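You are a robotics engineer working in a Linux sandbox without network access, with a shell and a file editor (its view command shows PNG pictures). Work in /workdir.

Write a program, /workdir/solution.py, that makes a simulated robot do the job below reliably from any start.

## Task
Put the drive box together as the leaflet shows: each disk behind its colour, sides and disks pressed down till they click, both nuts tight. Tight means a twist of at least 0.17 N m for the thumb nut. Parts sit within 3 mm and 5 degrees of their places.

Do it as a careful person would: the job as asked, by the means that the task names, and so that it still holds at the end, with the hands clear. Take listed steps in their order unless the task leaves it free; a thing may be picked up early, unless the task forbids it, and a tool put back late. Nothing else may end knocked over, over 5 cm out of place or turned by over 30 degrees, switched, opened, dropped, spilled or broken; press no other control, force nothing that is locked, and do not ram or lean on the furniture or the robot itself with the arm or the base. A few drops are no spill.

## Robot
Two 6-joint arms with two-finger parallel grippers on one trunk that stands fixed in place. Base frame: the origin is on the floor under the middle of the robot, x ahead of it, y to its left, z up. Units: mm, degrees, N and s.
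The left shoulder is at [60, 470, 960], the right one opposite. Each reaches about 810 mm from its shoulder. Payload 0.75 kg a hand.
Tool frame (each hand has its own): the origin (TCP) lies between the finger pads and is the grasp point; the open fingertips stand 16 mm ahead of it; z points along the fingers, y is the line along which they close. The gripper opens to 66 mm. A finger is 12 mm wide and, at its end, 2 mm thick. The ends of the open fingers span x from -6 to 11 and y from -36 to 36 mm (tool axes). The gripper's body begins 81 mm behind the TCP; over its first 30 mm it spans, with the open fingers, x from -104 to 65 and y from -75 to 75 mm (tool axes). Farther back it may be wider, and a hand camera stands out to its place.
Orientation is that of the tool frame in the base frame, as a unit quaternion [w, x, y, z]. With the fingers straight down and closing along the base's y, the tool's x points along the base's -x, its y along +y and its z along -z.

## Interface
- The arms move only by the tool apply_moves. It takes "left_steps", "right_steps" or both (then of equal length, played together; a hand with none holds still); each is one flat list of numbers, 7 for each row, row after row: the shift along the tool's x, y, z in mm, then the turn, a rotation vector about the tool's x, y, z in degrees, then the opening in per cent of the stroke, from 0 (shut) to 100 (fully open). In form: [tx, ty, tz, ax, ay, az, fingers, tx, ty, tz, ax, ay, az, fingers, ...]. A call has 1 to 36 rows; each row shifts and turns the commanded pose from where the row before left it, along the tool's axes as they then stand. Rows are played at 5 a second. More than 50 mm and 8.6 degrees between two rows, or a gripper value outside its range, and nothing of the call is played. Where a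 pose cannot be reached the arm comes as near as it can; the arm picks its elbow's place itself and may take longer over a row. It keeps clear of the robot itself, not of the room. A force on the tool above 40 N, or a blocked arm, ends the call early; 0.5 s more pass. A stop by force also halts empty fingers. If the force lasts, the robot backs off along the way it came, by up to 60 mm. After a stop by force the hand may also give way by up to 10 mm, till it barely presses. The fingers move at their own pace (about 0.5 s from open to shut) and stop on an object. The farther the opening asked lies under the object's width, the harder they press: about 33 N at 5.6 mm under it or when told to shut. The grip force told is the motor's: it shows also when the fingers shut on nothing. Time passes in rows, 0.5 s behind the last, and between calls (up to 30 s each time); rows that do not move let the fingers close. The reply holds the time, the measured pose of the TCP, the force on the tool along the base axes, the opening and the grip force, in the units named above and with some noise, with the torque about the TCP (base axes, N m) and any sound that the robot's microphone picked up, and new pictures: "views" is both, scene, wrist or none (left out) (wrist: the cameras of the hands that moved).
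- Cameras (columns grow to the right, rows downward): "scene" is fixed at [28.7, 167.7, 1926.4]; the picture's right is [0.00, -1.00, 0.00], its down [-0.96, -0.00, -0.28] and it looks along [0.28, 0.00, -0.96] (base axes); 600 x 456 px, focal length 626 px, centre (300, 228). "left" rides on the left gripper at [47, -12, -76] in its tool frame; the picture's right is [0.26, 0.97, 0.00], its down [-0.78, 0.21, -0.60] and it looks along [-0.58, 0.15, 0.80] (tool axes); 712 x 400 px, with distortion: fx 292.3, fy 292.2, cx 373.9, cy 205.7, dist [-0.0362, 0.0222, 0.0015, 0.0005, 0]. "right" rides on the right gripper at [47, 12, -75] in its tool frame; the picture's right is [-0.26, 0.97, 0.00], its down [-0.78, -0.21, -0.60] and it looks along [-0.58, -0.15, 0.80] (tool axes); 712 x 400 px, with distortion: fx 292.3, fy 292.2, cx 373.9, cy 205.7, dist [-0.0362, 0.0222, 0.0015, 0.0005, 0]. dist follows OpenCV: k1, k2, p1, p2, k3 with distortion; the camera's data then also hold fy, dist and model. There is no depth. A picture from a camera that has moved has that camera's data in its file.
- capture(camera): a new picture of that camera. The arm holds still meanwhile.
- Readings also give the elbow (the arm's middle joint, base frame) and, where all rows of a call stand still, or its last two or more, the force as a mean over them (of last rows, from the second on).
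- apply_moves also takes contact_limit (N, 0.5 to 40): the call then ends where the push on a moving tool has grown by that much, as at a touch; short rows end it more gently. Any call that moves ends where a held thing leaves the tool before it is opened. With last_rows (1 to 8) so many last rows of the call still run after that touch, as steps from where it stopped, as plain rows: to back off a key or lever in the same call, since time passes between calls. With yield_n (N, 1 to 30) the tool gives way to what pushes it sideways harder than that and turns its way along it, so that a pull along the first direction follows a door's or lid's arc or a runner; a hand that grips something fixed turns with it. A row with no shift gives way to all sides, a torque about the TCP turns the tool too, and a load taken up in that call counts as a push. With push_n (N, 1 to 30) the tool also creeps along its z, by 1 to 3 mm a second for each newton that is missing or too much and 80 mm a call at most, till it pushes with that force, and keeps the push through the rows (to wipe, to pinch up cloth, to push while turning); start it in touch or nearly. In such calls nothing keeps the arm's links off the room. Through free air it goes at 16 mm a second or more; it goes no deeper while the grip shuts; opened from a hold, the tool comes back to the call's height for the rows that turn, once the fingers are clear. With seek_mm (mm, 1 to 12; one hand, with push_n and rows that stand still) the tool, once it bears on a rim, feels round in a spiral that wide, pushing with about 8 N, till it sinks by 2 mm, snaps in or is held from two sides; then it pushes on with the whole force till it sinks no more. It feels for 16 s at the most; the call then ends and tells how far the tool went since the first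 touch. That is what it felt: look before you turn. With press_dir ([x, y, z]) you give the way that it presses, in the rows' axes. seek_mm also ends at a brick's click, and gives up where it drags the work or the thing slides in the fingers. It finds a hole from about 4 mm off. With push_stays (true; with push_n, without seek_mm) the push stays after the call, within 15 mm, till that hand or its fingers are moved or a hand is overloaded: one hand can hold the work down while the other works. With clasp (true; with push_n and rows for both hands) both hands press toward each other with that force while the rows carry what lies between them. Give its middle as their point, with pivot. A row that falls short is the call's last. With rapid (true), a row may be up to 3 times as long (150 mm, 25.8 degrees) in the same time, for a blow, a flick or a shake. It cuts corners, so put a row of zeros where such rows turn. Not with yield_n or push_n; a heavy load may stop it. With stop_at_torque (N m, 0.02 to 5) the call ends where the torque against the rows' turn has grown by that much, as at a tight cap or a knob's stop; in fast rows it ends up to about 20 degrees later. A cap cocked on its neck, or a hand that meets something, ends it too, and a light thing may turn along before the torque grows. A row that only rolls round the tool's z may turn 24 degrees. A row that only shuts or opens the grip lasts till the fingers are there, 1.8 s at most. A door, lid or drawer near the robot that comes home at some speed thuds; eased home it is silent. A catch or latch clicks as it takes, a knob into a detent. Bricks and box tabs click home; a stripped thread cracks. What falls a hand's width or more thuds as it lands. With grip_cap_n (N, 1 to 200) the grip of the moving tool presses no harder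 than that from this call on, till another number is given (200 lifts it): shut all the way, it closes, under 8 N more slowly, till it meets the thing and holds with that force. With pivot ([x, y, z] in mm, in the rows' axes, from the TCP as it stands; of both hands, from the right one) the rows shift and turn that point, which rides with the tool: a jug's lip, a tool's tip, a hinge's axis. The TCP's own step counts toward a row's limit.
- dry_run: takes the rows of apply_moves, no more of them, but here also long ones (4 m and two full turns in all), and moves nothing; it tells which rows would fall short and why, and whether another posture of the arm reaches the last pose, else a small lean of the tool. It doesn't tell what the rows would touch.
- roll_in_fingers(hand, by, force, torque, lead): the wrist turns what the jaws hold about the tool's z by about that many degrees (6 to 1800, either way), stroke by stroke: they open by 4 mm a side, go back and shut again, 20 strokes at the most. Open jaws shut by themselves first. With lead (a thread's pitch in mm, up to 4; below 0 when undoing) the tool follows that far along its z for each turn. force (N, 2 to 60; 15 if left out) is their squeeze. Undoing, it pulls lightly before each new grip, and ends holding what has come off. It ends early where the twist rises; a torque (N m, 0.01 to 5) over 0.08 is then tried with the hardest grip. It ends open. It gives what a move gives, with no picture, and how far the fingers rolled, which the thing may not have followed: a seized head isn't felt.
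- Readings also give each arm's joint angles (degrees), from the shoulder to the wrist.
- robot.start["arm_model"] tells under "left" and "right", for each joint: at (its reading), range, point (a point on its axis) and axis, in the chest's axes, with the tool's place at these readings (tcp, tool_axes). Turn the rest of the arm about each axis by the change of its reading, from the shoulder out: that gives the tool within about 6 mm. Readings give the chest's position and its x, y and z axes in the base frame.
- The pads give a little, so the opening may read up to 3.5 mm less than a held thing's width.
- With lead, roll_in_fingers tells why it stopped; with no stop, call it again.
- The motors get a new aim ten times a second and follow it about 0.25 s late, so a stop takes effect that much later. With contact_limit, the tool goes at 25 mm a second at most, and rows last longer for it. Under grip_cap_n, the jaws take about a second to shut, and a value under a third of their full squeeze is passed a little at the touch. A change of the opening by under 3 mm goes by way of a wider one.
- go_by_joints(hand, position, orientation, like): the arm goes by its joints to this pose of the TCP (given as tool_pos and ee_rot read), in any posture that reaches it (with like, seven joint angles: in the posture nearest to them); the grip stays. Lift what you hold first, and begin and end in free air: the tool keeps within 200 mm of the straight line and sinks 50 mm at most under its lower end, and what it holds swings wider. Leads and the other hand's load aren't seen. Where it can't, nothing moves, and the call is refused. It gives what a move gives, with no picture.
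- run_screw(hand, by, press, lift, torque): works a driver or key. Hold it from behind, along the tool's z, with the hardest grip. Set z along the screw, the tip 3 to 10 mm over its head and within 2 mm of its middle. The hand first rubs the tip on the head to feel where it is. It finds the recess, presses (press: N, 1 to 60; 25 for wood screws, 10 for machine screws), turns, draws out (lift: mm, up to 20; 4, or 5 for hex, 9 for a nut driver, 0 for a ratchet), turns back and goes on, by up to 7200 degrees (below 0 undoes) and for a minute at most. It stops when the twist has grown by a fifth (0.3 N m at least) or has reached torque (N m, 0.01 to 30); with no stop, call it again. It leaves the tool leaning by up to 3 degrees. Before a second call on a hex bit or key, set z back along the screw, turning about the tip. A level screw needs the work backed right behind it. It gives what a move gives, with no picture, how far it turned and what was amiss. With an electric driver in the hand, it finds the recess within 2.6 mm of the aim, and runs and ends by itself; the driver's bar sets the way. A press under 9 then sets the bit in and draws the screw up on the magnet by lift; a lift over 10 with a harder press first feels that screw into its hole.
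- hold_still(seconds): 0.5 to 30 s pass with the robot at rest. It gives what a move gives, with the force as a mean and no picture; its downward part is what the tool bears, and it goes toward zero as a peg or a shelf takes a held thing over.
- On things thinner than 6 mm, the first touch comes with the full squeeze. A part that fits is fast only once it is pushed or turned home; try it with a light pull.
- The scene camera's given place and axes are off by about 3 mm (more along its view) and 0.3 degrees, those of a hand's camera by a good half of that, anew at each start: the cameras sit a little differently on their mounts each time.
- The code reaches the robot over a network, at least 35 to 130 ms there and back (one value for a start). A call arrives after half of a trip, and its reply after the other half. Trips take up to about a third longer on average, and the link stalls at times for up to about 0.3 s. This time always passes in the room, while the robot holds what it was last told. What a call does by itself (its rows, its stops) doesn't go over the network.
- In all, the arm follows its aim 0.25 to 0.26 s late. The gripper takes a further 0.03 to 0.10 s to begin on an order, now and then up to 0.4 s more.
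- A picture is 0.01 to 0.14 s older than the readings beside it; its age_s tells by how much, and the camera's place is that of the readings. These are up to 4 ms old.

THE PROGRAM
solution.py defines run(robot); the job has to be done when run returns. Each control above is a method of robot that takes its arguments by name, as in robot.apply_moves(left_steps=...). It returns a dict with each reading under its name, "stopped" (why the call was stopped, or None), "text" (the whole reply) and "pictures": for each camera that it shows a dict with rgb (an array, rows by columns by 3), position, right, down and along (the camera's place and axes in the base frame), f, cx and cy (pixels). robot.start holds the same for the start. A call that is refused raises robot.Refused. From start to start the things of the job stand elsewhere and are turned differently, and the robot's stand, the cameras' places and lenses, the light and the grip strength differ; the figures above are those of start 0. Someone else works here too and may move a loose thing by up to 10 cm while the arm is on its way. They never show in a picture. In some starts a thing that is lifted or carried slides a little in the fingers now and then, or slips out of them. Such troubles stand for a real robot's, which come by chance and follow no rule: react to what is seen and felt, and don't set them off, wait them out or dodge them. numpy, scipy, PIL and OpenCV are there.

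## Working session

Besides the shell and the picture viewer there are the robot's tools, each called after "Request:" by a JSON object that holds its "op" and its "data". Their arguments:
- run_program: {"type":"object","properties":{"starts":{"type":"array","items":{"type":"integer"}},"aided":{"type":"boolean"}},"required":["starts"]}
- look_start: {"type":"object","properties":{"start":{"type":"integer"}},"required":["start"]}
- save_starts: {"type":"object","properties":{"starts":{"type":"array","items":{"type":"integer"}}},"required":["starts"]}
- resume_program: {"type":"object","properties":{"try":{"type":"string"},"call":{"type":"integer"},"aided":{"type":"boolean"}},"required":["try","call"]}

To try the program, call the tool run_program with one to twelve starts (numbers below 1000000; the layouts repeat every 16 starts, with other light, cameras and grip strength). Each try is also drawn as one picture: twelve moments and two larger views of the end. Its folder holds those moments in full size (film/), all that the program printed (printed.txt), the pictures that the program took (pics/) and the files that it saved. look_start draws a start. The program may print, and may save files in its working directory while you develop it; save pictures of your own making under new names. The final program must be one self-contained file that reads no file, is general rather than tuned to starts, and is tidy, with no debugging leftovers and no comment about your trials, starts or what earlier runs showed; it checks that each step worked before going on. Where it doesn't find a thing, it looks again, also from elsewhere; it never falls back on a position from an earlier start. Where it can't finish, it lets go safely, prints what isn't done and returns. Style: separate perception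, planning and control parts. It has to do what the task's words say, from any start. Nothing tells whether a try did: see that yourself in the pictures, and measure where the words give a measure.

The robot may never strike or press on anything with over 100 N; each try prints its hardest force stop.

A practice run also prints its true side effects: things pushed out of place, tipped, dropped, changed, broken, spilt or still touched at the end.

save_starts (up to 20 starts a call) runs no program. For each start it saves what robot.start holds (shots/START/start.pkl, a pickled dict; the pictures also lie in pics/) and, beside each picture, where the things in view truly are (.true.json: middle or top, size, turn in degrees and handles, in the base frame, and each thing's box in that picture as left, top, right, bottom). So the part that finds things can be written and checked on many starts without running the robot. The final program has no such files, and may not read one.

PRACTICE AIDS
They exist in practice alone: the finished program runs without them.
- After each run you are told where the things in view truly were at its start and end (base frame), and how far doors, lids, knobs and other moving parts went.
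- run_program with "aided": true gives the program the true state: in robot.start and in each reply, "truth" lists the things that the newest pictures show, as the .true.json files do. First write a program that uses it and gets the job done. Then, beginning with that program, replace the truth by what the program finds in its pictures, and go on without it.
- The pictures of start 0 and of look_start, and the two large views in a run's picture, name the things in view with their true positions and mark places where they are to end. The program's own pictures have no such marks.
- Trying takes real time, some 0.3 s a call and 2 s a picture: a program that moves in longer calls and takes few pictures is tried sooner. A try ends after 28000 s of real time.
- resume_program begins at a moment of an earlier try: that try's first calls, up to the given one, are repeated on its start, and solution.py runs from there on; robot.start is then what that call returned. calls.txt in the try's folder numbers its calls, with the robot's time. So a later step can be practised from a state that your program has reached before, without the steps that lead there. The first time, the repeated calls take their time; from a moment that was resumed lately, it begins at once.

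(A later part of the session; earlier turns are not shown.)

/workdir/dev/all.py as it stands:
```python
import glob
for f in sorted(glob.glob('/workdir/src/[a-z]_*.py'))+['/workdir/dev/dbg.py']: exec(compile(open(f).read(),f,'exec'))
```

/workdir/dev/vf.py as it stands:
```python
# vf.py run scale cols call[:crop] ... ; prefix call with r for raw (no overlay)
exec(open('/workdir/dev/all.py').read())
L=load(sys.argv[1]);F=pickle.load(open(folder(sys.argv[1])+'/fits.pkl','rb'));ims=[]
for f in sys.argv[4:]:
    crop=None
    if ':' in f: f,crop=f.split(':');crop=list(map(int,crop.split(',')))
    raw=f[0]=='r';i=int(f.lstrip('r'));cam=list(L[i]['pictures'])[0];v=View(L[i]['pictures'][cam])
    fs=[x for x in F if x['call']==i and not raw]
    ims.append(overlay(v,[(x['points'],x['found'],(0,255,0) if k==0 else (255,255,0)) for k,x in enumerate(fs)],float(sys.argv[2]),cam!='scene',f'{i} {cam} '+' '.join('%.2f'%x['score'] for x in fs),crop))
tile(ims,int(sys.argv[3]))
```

View /workdir/pics/a.png

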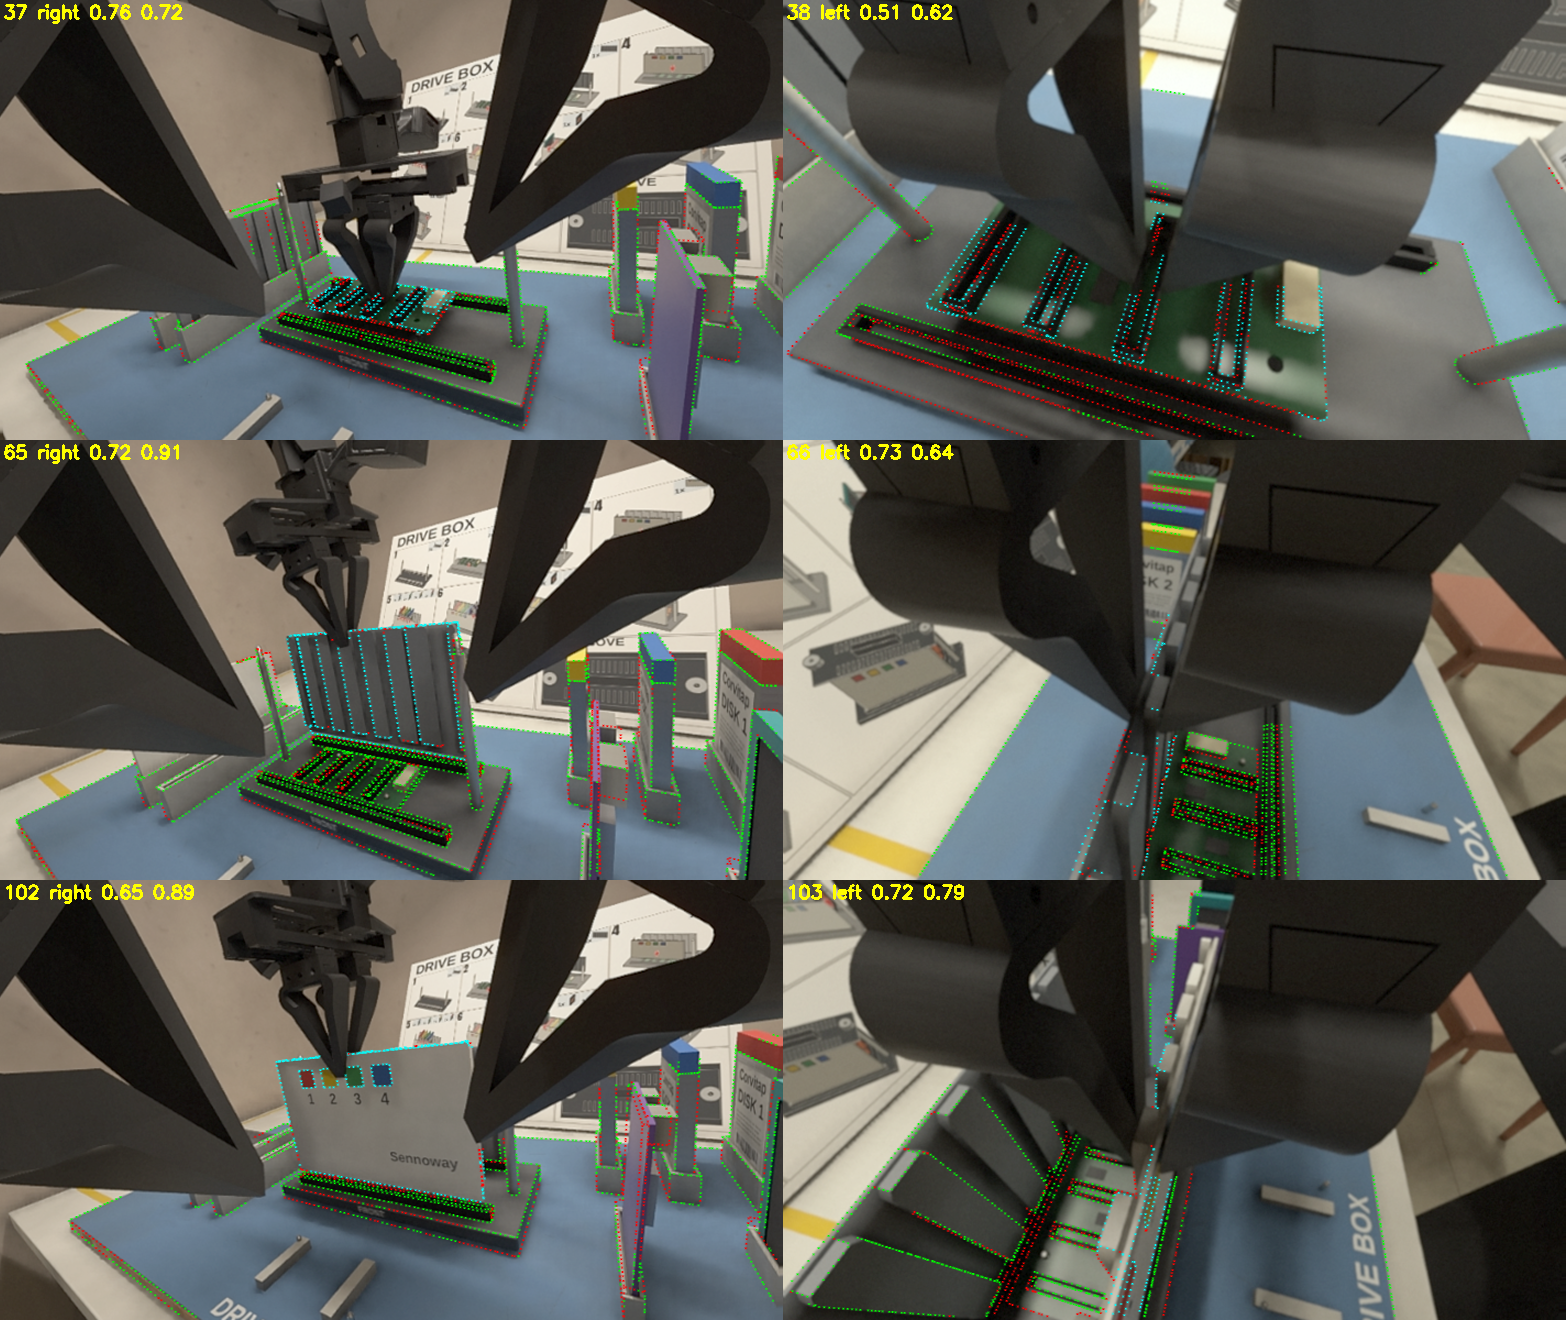

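```bash
cd /workdir; python3 dev/vf.py 009 4 2 r103:0,200,190,400 r65:240,140,430,340 r84:250,200,440,400 r66:250,200,440,400;  tail -n 9 runs/009*/trace.txt | grep measure | cut -c1-250
```

```text
[119] measure front panel left 119 0.76 340 step [-0.74 -0.05  0.03 -0.02 -0.09  0.08] sd [0.21 0.42 0.38 0.19 0.1  0.07] off seat [-0.74 -0.05  0.03 -0.02 -0.09  0.08] [([435.0, 125.0, 821.0], -90.0, 0)]
[120] measure front panel right 120 0.84 269 step [ 0.09 -0.25  0.23 -0.13 -0.01 -0.01] sd [0.2  0.19 0.16 0.09 0.09 0.07] off seat [-0.65 -0.3   0.26 -0.15 -0.09  0.07] [([435.0, 125.0, 821.0], -90.0, 0)]
```

View /workdir/pics/a.png

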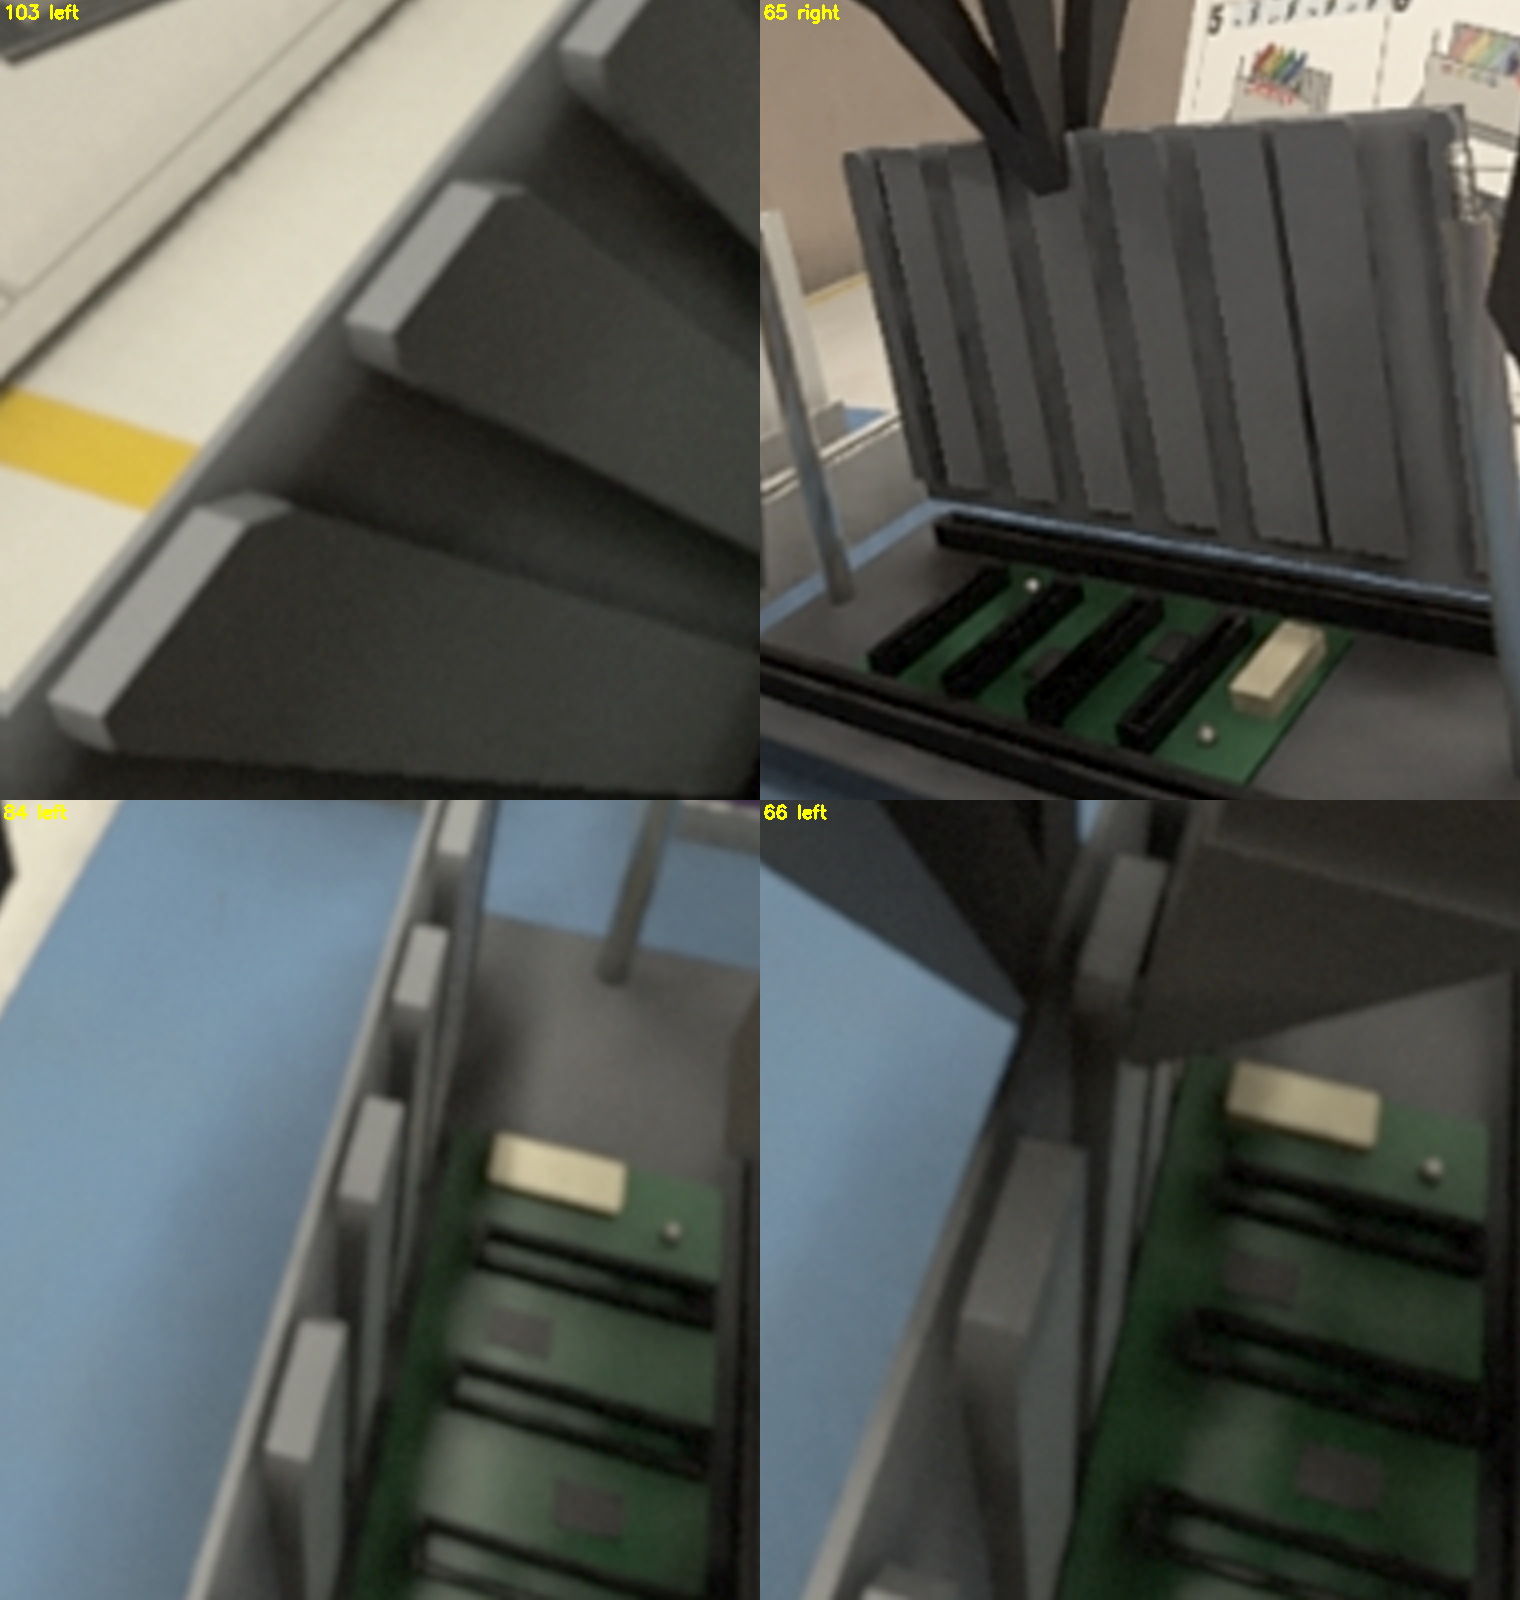

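```bash
cd /workdir && ls -la . src dev && wc -l src/*.py dev/*.py && cat src/a_geometry.py
```

```text
.:
total 140
drwxr-xr-x  9 agent agent  4096 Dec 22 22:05 .
drwxr-xr-x 22 root  root   4096 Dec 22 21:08 ..
drwxr-xr-x  2 agent agent  4096 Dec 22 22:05 __pycache__
drwxr-xr-x  2 agent agent  4096 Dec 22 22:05 dev
drwxr-xr-x  2 agent agent  4096 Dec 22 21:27 pics
drwxr-xr-x 12 agent agent  4096 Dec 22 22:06 runs
drwxr-xr-x 18 agent agent  4096 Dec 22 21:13 shots
-rw-r--r--  1 agent agent 66154 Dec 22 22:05 solution.py
drwxr-xr-x  2 agent agent  4096 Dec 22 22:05 src
drwxr-xr-x  3 agent agent  4096 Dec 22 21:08 start0
-rw-r--r--  1 agent agent  1273 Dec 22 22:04 t1.py
-rw-r--r--  1 agent agent   940 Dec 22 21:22 t2.py
-rw-r--r--  1 agent agent  1020 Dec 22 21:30 t3.py
-rw-r--r--  1 agent agent  1299 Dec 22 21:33 t4.py
-rw-r--r--  1 agent agent  1837 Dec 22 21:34 t5.py
-rw-r--r--  1 agent agent  1512 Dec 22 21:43 t6.py
-rw-r--r--  1 agent agent  2383 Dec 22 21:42 t7.py
-rw-r--r--  1 agent agent  1924 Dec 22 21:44 t8.py
-rw-r--r--  1 agent agent   417 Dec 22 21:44 t9.py

dev:
total 656
drwxr-xr-x 2 agent agent   4096 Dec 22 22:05 .
drwxr-xr-x 9 agent agent   4096 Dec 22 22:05 ..
-rw-r--r-- 1 agent agent   2633 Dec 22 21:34 P.pkl
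-rw-r--r-- 1 agent agent    130 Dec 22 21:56 all.py
-rw-r--r-- 1 agent agent   2875 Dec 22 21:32 ba.py
-rw-r--r-- 1 agent agent  10214 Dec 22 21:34 cams005.pkl
-rw-r--r-- 1 agent agent   2101 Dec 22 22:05 dbg.py
-rw-r--r-- 1 agent agent    797 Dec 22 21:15 e1.py
-rw-r--r-- 1 agent agent   2593 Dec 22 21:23 e2.py
-rw-r--r-- 1 agent agent   1583 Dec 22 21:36 e3.py
-rw-r--r-- 1 agent agent   2403 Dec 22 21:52 e4.py
-rw-r--r-- 1 agent agent    571 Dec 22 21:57 e5.py
-rw-r--r-- 1 agent agent   1356 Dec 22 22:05 e6.py
-rw-r--r-- 1 agent agent   2536 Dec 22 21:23 exlib.py
-rw-r--r-- 1 agent agent   2350 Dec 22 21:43 kin.py
-rw-r--r-- 1 agent agent 569829 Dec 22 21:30 mask.pkl
-rw-r--r-- 1 agent agent    102 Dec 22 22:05 mk.sh
-rw-r--r-- 1 agent agent   4285 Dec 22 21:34 pmodel.py
-rw-r--r-- 1 agent agent   3673 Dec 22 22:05 rec.py
-rw-r--r-- 1 agent agent    741 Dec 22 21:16 v.py
-rw-r--r-- 1 agent agent    698 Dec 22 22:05 vf.py
-rw-r--r-- 1 agent agent   1194 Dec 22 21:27 vl.py

src:
total 80
drwxr-xr-x 2 agent agent  4096 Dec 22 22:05 .
drwxr-xr-x 9 agent agent  4096 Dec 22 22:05 ..
-rw-r--r-- 1 agent agent  5156 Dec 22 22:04 a_geometry.py
-rw-r--r-- 1 agent agent 10819 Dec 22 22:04 b_kit.py
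-rw-r--r-- 1 agent agent 13566 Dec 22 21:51 c_vision.py
-rw-r--r-- 1 agent agent 11504 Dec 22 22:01 d_world.py
-rw-r--r-- 1 agent agent  7554 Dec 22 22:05 e_plan.py
-rw-r--r-- 1 agent agent  7677 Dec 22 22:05 f_arm.py
-rw-r--r-- 1 agent agent  4849 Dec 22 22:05 g_skills.py
  144 src/a_geometry.py
  204 src/b_kit.py
  246 src/c_vision.py
  236 src/d_world.py
  146 src/e_plan.py
  158 src/f_arm.py
  108 src/g_skills.py
    2 dev/all.py
   42 dev/ba.py
   37 dev/dbg.py
   18 dev/e1.py
   40 dev/e2.py
   27 dev/e3.py
   32 dev/e4.py
   13 dev/e5.py
   23 dev/e6.py
   45 dev/exlib.py
   41 dev/kin.py
   44 dev/pmodel.py
   63 dev/rec.py
   15 dev/v.py
   10 dev/vf.py
   22 dev/vl.py
 1716 total
import itertools

import cv2
import numpy as np
from scipy.spatial import ConvexHull
from scipy.spatial.transform import Rotation


# =====================================================================================================
# Geometry: poses are 4 x 4 matrices, lengths are in mm and angles in degrees
# =====================================================================================================

def rot(x=0.0, y=0.0, z=0.0):
    """Rotation matrix of a rotation vector."""
    return cv2.Rodrigues(np.radians([float(x), float(y), float(z)]))[0]


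def rotvec(matrix):
    return np.degrees(Rotation.from_matrix(matrix[:3, :3]).as_rotvec())


def pose(place=(0, 0, 0), axes=None):
    out = np.eye(4)
    out[:3, 3] = place
    if axes is not None:
        out[:3, :3] = axes
    return out


def shift(x=0.0, y=0.0, z=0.0):
    return pose((x, y, z))


def turn(x=0.0, y=0.0, z=0.0):
    return pose(axes=rot(x, y, z))


def inv(frame):
    return pose(-frame[:3, :3].T @ frame[:3, 3], frame[:3, :3].T)


def apply(frame, points):
    return np.asarray(points, float) @ frame[:3, :3].T + frame[:3, 3]


def from_step(step):
    """Pose of a step: three shifts and a rotation vector."""
    return pose(step[:3], rot(*step[3:6]))


def to_step(frame):
    return np.r_[frame[:3, 3], rotvec(frame)]


def between(start, end, share):
    return start @ from_step(share * to_step(inv(start) @ end))


def gap(start, end):
    """Distance and angle between two poses."""
    step = to_step(inv(start) @ end)
    return np.linalg.norm(step[:3]), np.linalg.norm(step[3:])


def step_map(frame):
    """Matrix that turns a small step of `frame` (in its own axes) into the same step of its parent."""
    axes, (x, y, z) = frame[:3, :3], frame[:3, 3]
    lever = np.radians([[0, -z, y], [z, 0, -x], [-y, x, 0]])
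    return np.block([[axes, lever @ axes], [np.zeros((3, 3)), axes]])


def spread(mm, degrees):
    """Covariance of a pose from its standard deviations."""
    return np.diag(np.r_[np.broadcast_to(mm, 3), np.broadcast_to(degrees, 3)].astype(float) ** 2)


def heading(frame):
    return np.degrees(np.arctan2(frame[1, 0], frame[0, 0]))


def wrap(angle, period=360.0):
    return (angle + period / 2) % period - period / 2


class Solid:
    """A convex solid with its face planes and the edges that a camera can see."""

    def __init__(self, corners, paint, traced=True):
        self.corners = np.asarray(corners, float)
        self.paint = paint
        hull = ConvexHull(self.corners)
        _, first = np.unique(hull.equations.round(4) + 0.0, axis=0, return_index=True)
        self.planes = hull.equations[first]
        self.edges = []
        on_face = np.abs(self.corners @ self.planes[:, :3].T + self.planes[:, 3]) < 1e-4
        for a, b in itertools.combinations(range(len(self.corners)) if traced else (), 2):
            faces = np.flatnonzero(on_face[a] & on_face[b])
            if len(faces) >= 2:
                self.edges.append((self.corners[a], self.corners[b], *self.planes[faces[[0, -1]], :3]))


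def block(xs, ys, zs, paint, traced=True):
    """A box; a single number stands for a half width about zero."""
    spans = [(-span, span) if np.isscalar(span) else span for span in (xs, ys, zs)]
    return Solid(list(itertools.product(*spans)), paint, traced)


def prism(outline, half_y, paint):
    return Solid([(x, y, z) for y in (-half_y, half_y) for x, z in outline], paint)


def around(middle, half):
    return middle - half, middle + half


def drum(x, y, radius, zs, paint, sides=12, traced=True):
    angles = np.arange(sides) * 2 * np.pi / sides
    return Solid([(x + radius * np.cos(a), y + radius * np.sin(a), z) for z in zs for a in angles], paint, traced)


class Shape:
    """A rigid thing made of solids, with points strewn along its edges."""
    PITCH = 1.5

    def __init__(self, solids):
        self.solids = solids
        self.corners = np.vstack([solid.corners for solid in solids])
        edges = np.array([edge for solid in solids for edge in solid.edges]).reshape(-1, 4, 3)
        runs = edges[:, 1] - edges[:, 0]
        lengths = np.linalg.norm(runs, axis=1)
        counts = np.ceil(lengths / self.PITCH).astype(int)
        self.edge = edge = np.repeat(np.arange(len(edges)), counts)
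        share = (np.arange(len(edge)) - (np.cumsum(counts) - counts)[edge] + 0.5) / counts[edge]
        self.points = edges[edge, 0] + runs[edge] * share[:, None]
        self.runs = runs[edge] / counts[edge, None]
        self.faces = edges[edge, 2:]
        self.rounded = np.einsum('ij,ij->i', self.faces[:, 0], self.faces[:, 1]) > 0.8
        self.sparse = np.vstack([self.corners, self.points[np.unique(self.points // 6, axis=0, return_index=True)[1]]])
        self.low, self.high = self.corners.min(0), self.corners.max(0)

    def distance(self, points):
        """How near the nearest of these points comes to the shape, up to 60 mm; below zero inside it."""
        points = points[((points > self.low - 60) & (points < self.high + 60)).all(1)]
        return min((points @ solid.planes[:, :3].T + solid.planes[:, 3]).max(1).min(initial=60) for solid in self.solids)
```

```bash
cd /workdir && cat src/b_kit.py
```

```text
# =====================================================================================================
# The kit. The board frame has its origin on the job board, under the middle of the box's base
# =====================================================================================================

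PAINT = {  # colours of faces that look up, and of the others
    'table': ((200, 200, 190), (200, 200, 190)), 'board': ((70, 110, 155), (90, 70, 50)),
    'base': ((90, 92, 98), (30, 40, 52)), 'black': ((22, 22, 24), (12, 12, 13)),
    'steel': ((200, 200, 200), (80, 100, 115)), 'holder': ((170, 170, 165), (100, 102, 102)),
    'circuit': ((55, 105, 65), (25, 55, 35)), 'cream': ((225, 220, 185), (110, 110, 85)),
    'grey': ((130, 135, 145), (72, 78, 88)), 'white': ((220, 220, 215), (130, 130, 125)),
    'aluminium': ((170, 175, 178), (120, 130, 138)), 'red': ((200, 70, 70), (130, 30, 30)),
    'yellow': ((240, 210, 60), (170, 140, 20)), 'green': ((70, 165, 85), (30, 105, 45)),
    'blue': ((65, 110, 210), (25, 60, 135)), 'purple': ((140, 100, 190), (60, 35, 100)),
    'teal': ((70, 180, 175), (20, 110, 110)), 'fan': ((55, 55, 58), (22, 22, 23)),
    'mesh': ((45, 45, 45), (40, 40, 42)), 'lid': ((70, 73, 80), (35, 37, 40)),
    'finger': ((20, 20, 20), (20, 20, 20))}

TABLE_Z = -12.0
USUAL_BOARD_HEIGHT = 752.0
BOARD_XS, BOARD_HALF_Y = (-173.8, 143.8), 339.0
BASE_TOP, RAIL_TOP, RAIL_X = 14.0, 22.0, 37.1
POST_Y, POST_TOP, STUD_TOP = 100.0, 124.5, 137.5
PANEL_HEIGHT, DISK_HEIGHT, CARD_HEIGHT, LID_THICKNESS = 110.0, 106.0, 100.0, 3.0
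PANEL_TOP = BASE_TOP + PANEL_HEIGHT
NUT_RADIUS, NUT_HEIGHT = 12.0, 16.0
BAYS = {'red': 54.0, 'yellow': 28.0, 'green': 2.0, 'blue': -24.0}
DISK_RACKS = {'yellow': -160.0, 'blue': -202.0, 'red': -244.0, 'green': -286.0}
RIBS = ((90, 81.5), (74.5, 59.3), (48.7, 33.3), (22.7, 7.3), (-3.3, -18.7), (-29.3, -46.5), (-49.5, -68), (-84, -90))


def trough(x, y, outer, inner, zs, paint):
    """Four walls round a slot; `outer` and `inner` are half widths along x and y."""
    if outer[0] > outer[1]:
        return [wall for s in (-1, 1) for wall in (
            block(around(x, outer[0]), (y + s * inner[1], y + s * outer[1]), zs, paint),
            block((x + s * inner[0], x + s * outer[0]), around(y, inner[1]), zs, paint))]
    return [wall for s in (-1, 1) for wall in (
        block((x + s * inner[0], x + s * outer[0]), around(y, outer[1]), zs, paint),
        block(around(x, inner[0]), (y + s * inner[1], y + s * outer[1]), zs, paint))]


def board_shape():
    solids = [block(1000, 1500, (-40, TABLE_Z), 'table', traced=False),
              block(BOARD_XS, BOARD_HALF_Y, (TABLE_Z, 0), 'board'),
              block(51.15, 111.4, (0, BASE_TOP), 'base')]
    for s in (-1, 1):
        solids += trough(s * RAIL_X, 0, (4.9, 93.4), (1.8, 91.4), (BASE_TOP, 21.8), 'black')
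        solids += [drum(0, s * POST_Y, 4, (BASE_TOP, POST_TOP), 'steel'),
                   drum(0, s * POST_Y, 2.4, (POST_TOP, 134), 'steel')]
    racks = [(80, y, 7.85) for y in DISK_RACKS.values()] + [(-40, -166, 3.7), (-40, -226, 6.1), (-40, -286, 10.5)]
    solids += [block(around(x, 38.1), around(y, half), (0, 21.75), 'holder') for x, y, half in racks]
    solids += [block(around(-5, 93.6), ys, (0, 31.9), 'holder') for ys in ((146.3, 160), (195.4, 208.9))]
    return Shape(solids)


def backplane_shape():
    solids = [block(28, 58, (0, 2), 'circuit'), block((-7, 19), (-55, -45), (2, 7.8), 'cream')]
    for y in BAYS.values():
        solids += trough(-4, y - 8, (22.9, 4), (21.3, 2.2), (2, 8.3), 'black')
    return Shape(solids)


def panel_shape(inward, paint, swatches=()):
    solids = [block(0.7, 90, (0, PANEL_HEIGHT - 0.2), paint)]
    for left, right in RIBS:
        profile = ((left, 12), (right, 12), (left, 106.5), (right, 106.5), (left - 1.66, 110), (right + 1.66, 110))
        solids.append(Solid([(inward * x, y, z) for x in (0.7, 6.47) for y, z in profile], paint))
    solids += [block((-0.8, 0), around(BAYS[colour], 8), (84, 100), colour) for colour in swatches]
    return Shape(solids)


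def disk_shape(colour):
    return Shape([block(35, 4.8, (6, 92.1), 'aluminium'), block(35, 4.85, (92.1, DISK_HEIGHT), colour)])


def controller_shape():
    plugs = [block((s * 7.7, s * 24), (-9.1, -1), (87.3, CARD_HEIGHT), 'steel') for s in (-1, 1)]
    return Shape([block(35, 1, (0, CARD_HEIGHT), 'purple'), *plugs])


def filter_shape():
    return Shape([block(34.85, 3.1, (0, CARD_HEIGHT), 'teal'), block(28, 3.15, (7.5, 92.3), 'mesh')])


def fan_shape():
    return Shape([block(34.85, 7.5, (0, CARD_HEIGHT), 'fan')])


def lid_shape():
    return Shape([block(42, 110, (0, LID_THICKNESS), 'lid'), block(7, 40, (LID_THICKNESS, 21), 'lid')])


def nut_shape():
    return Shape([drum(0, 0, NUT_RADIUS, (0, NUT_HEIGHT), 'steel', sides=24),
                  drum(0, 0, 2.5, (1, NUT_HEIGHT + 0.05), 'black')])


def kit_list():
    """Name, shape, pose in its rack (None where it lies about loose) and pose in the box, in the leaflet's order."""
    parts = [('backplane', backplane_shape(), shift(-120, 0, 8.3), shift(0, 8, BASE_TOP)),
             ('rear panel', panel_shape(-1, 'grey'), shift(-5, 155.8) @ turn(z=90), shift(RAIL_X, 0, BASE_TOP)),
             ('front panel', panel_shape(1, 'white', BAYS), shift(-5, 199.2) @ turn(z=90), shift(-RAIL_X, 0, BASE_TOP))]
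    parts += [(colour + ' disk', disk_shape(colour), shift(80, DISK_RACKS[colour]), shift(0, y, BASE_TOP + 2))
              for colour, y in BAYS.items()]
    parts += [('controller', controller_shape(), shift(-40, -166) @ turn(x=2), shift(0, -48, BASE_TOP)),
              ('filter', filter_shape(), shift(-40, -226), shift(0, 78, BASE_TOP)),
              ('fan', fan_shape(), shift(-40, -286), shift(0, -76, BASE_TOP)),
              ('lid', lid_shape(), None, shift(0, 0, POST_TOP))]
    return parts + [(name, nut_shape(), None, shift(0, y, POST_TOP + LID_THICKNESS))
                    for name, y in (('left nut', POST_Y), ('right nut', -POST_Y))]


# =====================================================================================================
# The robot: kinematics of an arm and the shape of a hand
# =====================================================================================================

SIDES = ('left', 'right')
OTHER = {'left': 'right', 'right': 'left'}
SHOULDER = {'left': np.array([60, 470, 960.0]), 'right': np.array([60, -470, 960.0])}
JOINT_SIGNS = {'left': np.array([-1, 1, 1, -1, 1, -1]), 'right': np.ones(6)}
CAMERA_MOUNT = {'left': from_step([47.4, -12.2, -76.45, -31.2, -23.97, 72.41]),
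                'right': from_step([47.4, 12.2, -76.45, -25.7, -33.33, 100.8])}
UPPER_ARM, FOREARM, HAND_LENGTH = np.array([59.55, 0, 300]), 300.0, 199.7
FLANGE = rot(y=90)
STROKE = 66.0


def aimed(place, yaw=0.0, pitch=0.0, roll=0.0):
    """Tool pose with the fingers down, then swung ahead by `pitch` and turned left by `yaw`."""
    return pose(place, rot(z=yaw) @ rot(y=180 - pitch) @ rot(z=roll))


def arm_chain(joints):
    """A point on each joint's axis, the axes, and the tool's pose, all as seen from the shoulder."""
    upper = rot(z=joints[0]) @ rot(y=joints[1])
    fore = upper @ rot(y=joints[2] - 90) @ rot(x=joints[3])
    hand = fore @ rot(y=joints[4]) @ rot(x=joints[5]) @ FLANGE
    elbow = upper @ UPPER_ARM
    wrist = elbow + FOREARM * fore[:, 0]
    points = np.array([np.zeros(3), np.zeros(3), elbow, wrist, wrist, wrist])
    axes = np.array([(0, 0, 1), upper[:, 1], upper[:, 1], fore[:, 0], fore[:, 1], hand[:, 2]])
    return points, axes, pose(wrist + HAND_LENGTH * hand[:, 2], hand)


def arm_joints(tool):
    """Joint angles for a tool pose that is given from the shoulder. Beyond its reach the arm is straight."""
    wrist = tool[:3, 3] - HAND_LENGTH * tool[:3, 2]
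    far, upper = np.linalg.norm(wrist), np.linalg.norm(UPPER_ARM)
    at_shoulder, at_wrist = np.degrees(np.arccos(np.clip(
        [(upper ** 2 + far ** 2 - FOREARM ** 2) / (2 * upper * far),
         (FOREARM ** 2 + far ** 2 - upper ** 2) / (2 * FOREARM * far)], -1, 1)))
    waist, rise = np.degrees([np.arctan2(wrist[1], wrist[0]), np.arcsin(wrist[2] / far)])
    shoulder = 90 - rise - at_shoulder - np.degrees(np.arctan2(UPPER_ARM[0], UPPER_ARM[2]))
    elbow = 90 - rise + at_wrist - shoulder
    rest = (rot(z=waist) @ rot(y=shoulder + elbow - 90)).T @ tool[:3, :3] @ FLANGE.T
    hand = np.arctan2(rest[1, 0], -rest[2, 0]), np.arccos(np.clip(rest[0, 0], -1, 1)), np.arctan2(*rest[0, 1:])
    return np.r_[waist, shoulder, elbow, np.degrees(hand)]


def arm_levers(joints, point=(0, 0, 0)):
    """Shift (mm) and turn (degrees) of a point in the tool's frame for a degree of each joint, along the base axes."""
    points, axes, tool = arm_chain(joints)
    return np.vstack([np.radians(np.cross(axes, apply(tool, point) - points)).T, axes.T])


def gravity_torques(joints):
    points, axes, tool = arm_chain(joints)
    centres = np.array([0.65 * points[2], points[2] + 180 * axes[3], apply(tool, (-12, 0, 90 - HAND_LENGTH))])
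    weights = np.outer([0.8, 0.7, 0.8], (0, 0, -9.81e-3))
    first_link = (0, 0, 1, 2, 2, 2)
    return np.array([np.cross(centres[k:] - point, weights[k:]).sum(0) @ axis
                     for point, axis, k in zip(points, axes, first_link)])


def finger_shape(outward):
    """A finger, with the inner face of its tip at y = 0."""
    tip = [(x, y, 16) for x in (-1.5, 8.3) for y in (-0.16, 2.0)]
    waist = [(15.7, 17.5, -20), (15.0, 3.3, -20), (-14.2, 3.35, -20), (-9.0, 17.5, -20)]
    root = [(28.5, 5.5, -48), (28.5, 28, -48), (20.5, 5.5, -62), (20.5, 35, -62), (-28, 6, -56), (-28, 30, -56),
            (-24, 6, -76), (-24, 38, -76)]
    mirror = np.array([1, outward, 1])
    return Shape([Solid(np.array(tip + waist) * mirror, 'finger'),
                  Solid(np.array(waist + root) * mirror, 'finger', traced=False)])


FINGERS = {outward: finger_shape(outward) for outward in (-1, 1)}
HAND = Shape([block((-27, 23), 75, (-103, -77), 'finger'), block((-33, 30), 32, (-222, -100), 'finger'),
              prism(((22, -85), (22, -92), (53, -95), (66, -83), (54, -70), (44, -70)), 26, 'finger'),
              prism(((-30, -114), (-30, -134), (-73, -138), (-113, -119), (-103, -96)), 23, 'finger')])
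FOREARM_SHAPE = Shape([block((0, FOREARM), 32, 28, 'finger')])


def fingers_at(width):
    """Both fingers as (shape, pose in the tool's frame)."""
    return [(shape, shift(y=outward * width / 2)) for outward, shape in FINGERS.items()]


def arm_bodies(joints, width):
    """Forearm, hand and fingers as (shape, pose from the shoulder)."""
    points, axes, tool = arm_chain(joints)
    forearm = pose(points[2], np.c_[axes[3], axes[4], np.cross(axes[3], axes[4])])
    return [(FOREARM_SHAPE, forearm), (HAND, tool)] + [(shape, tool @ place) for shape, place in fingers_at(width)]
```

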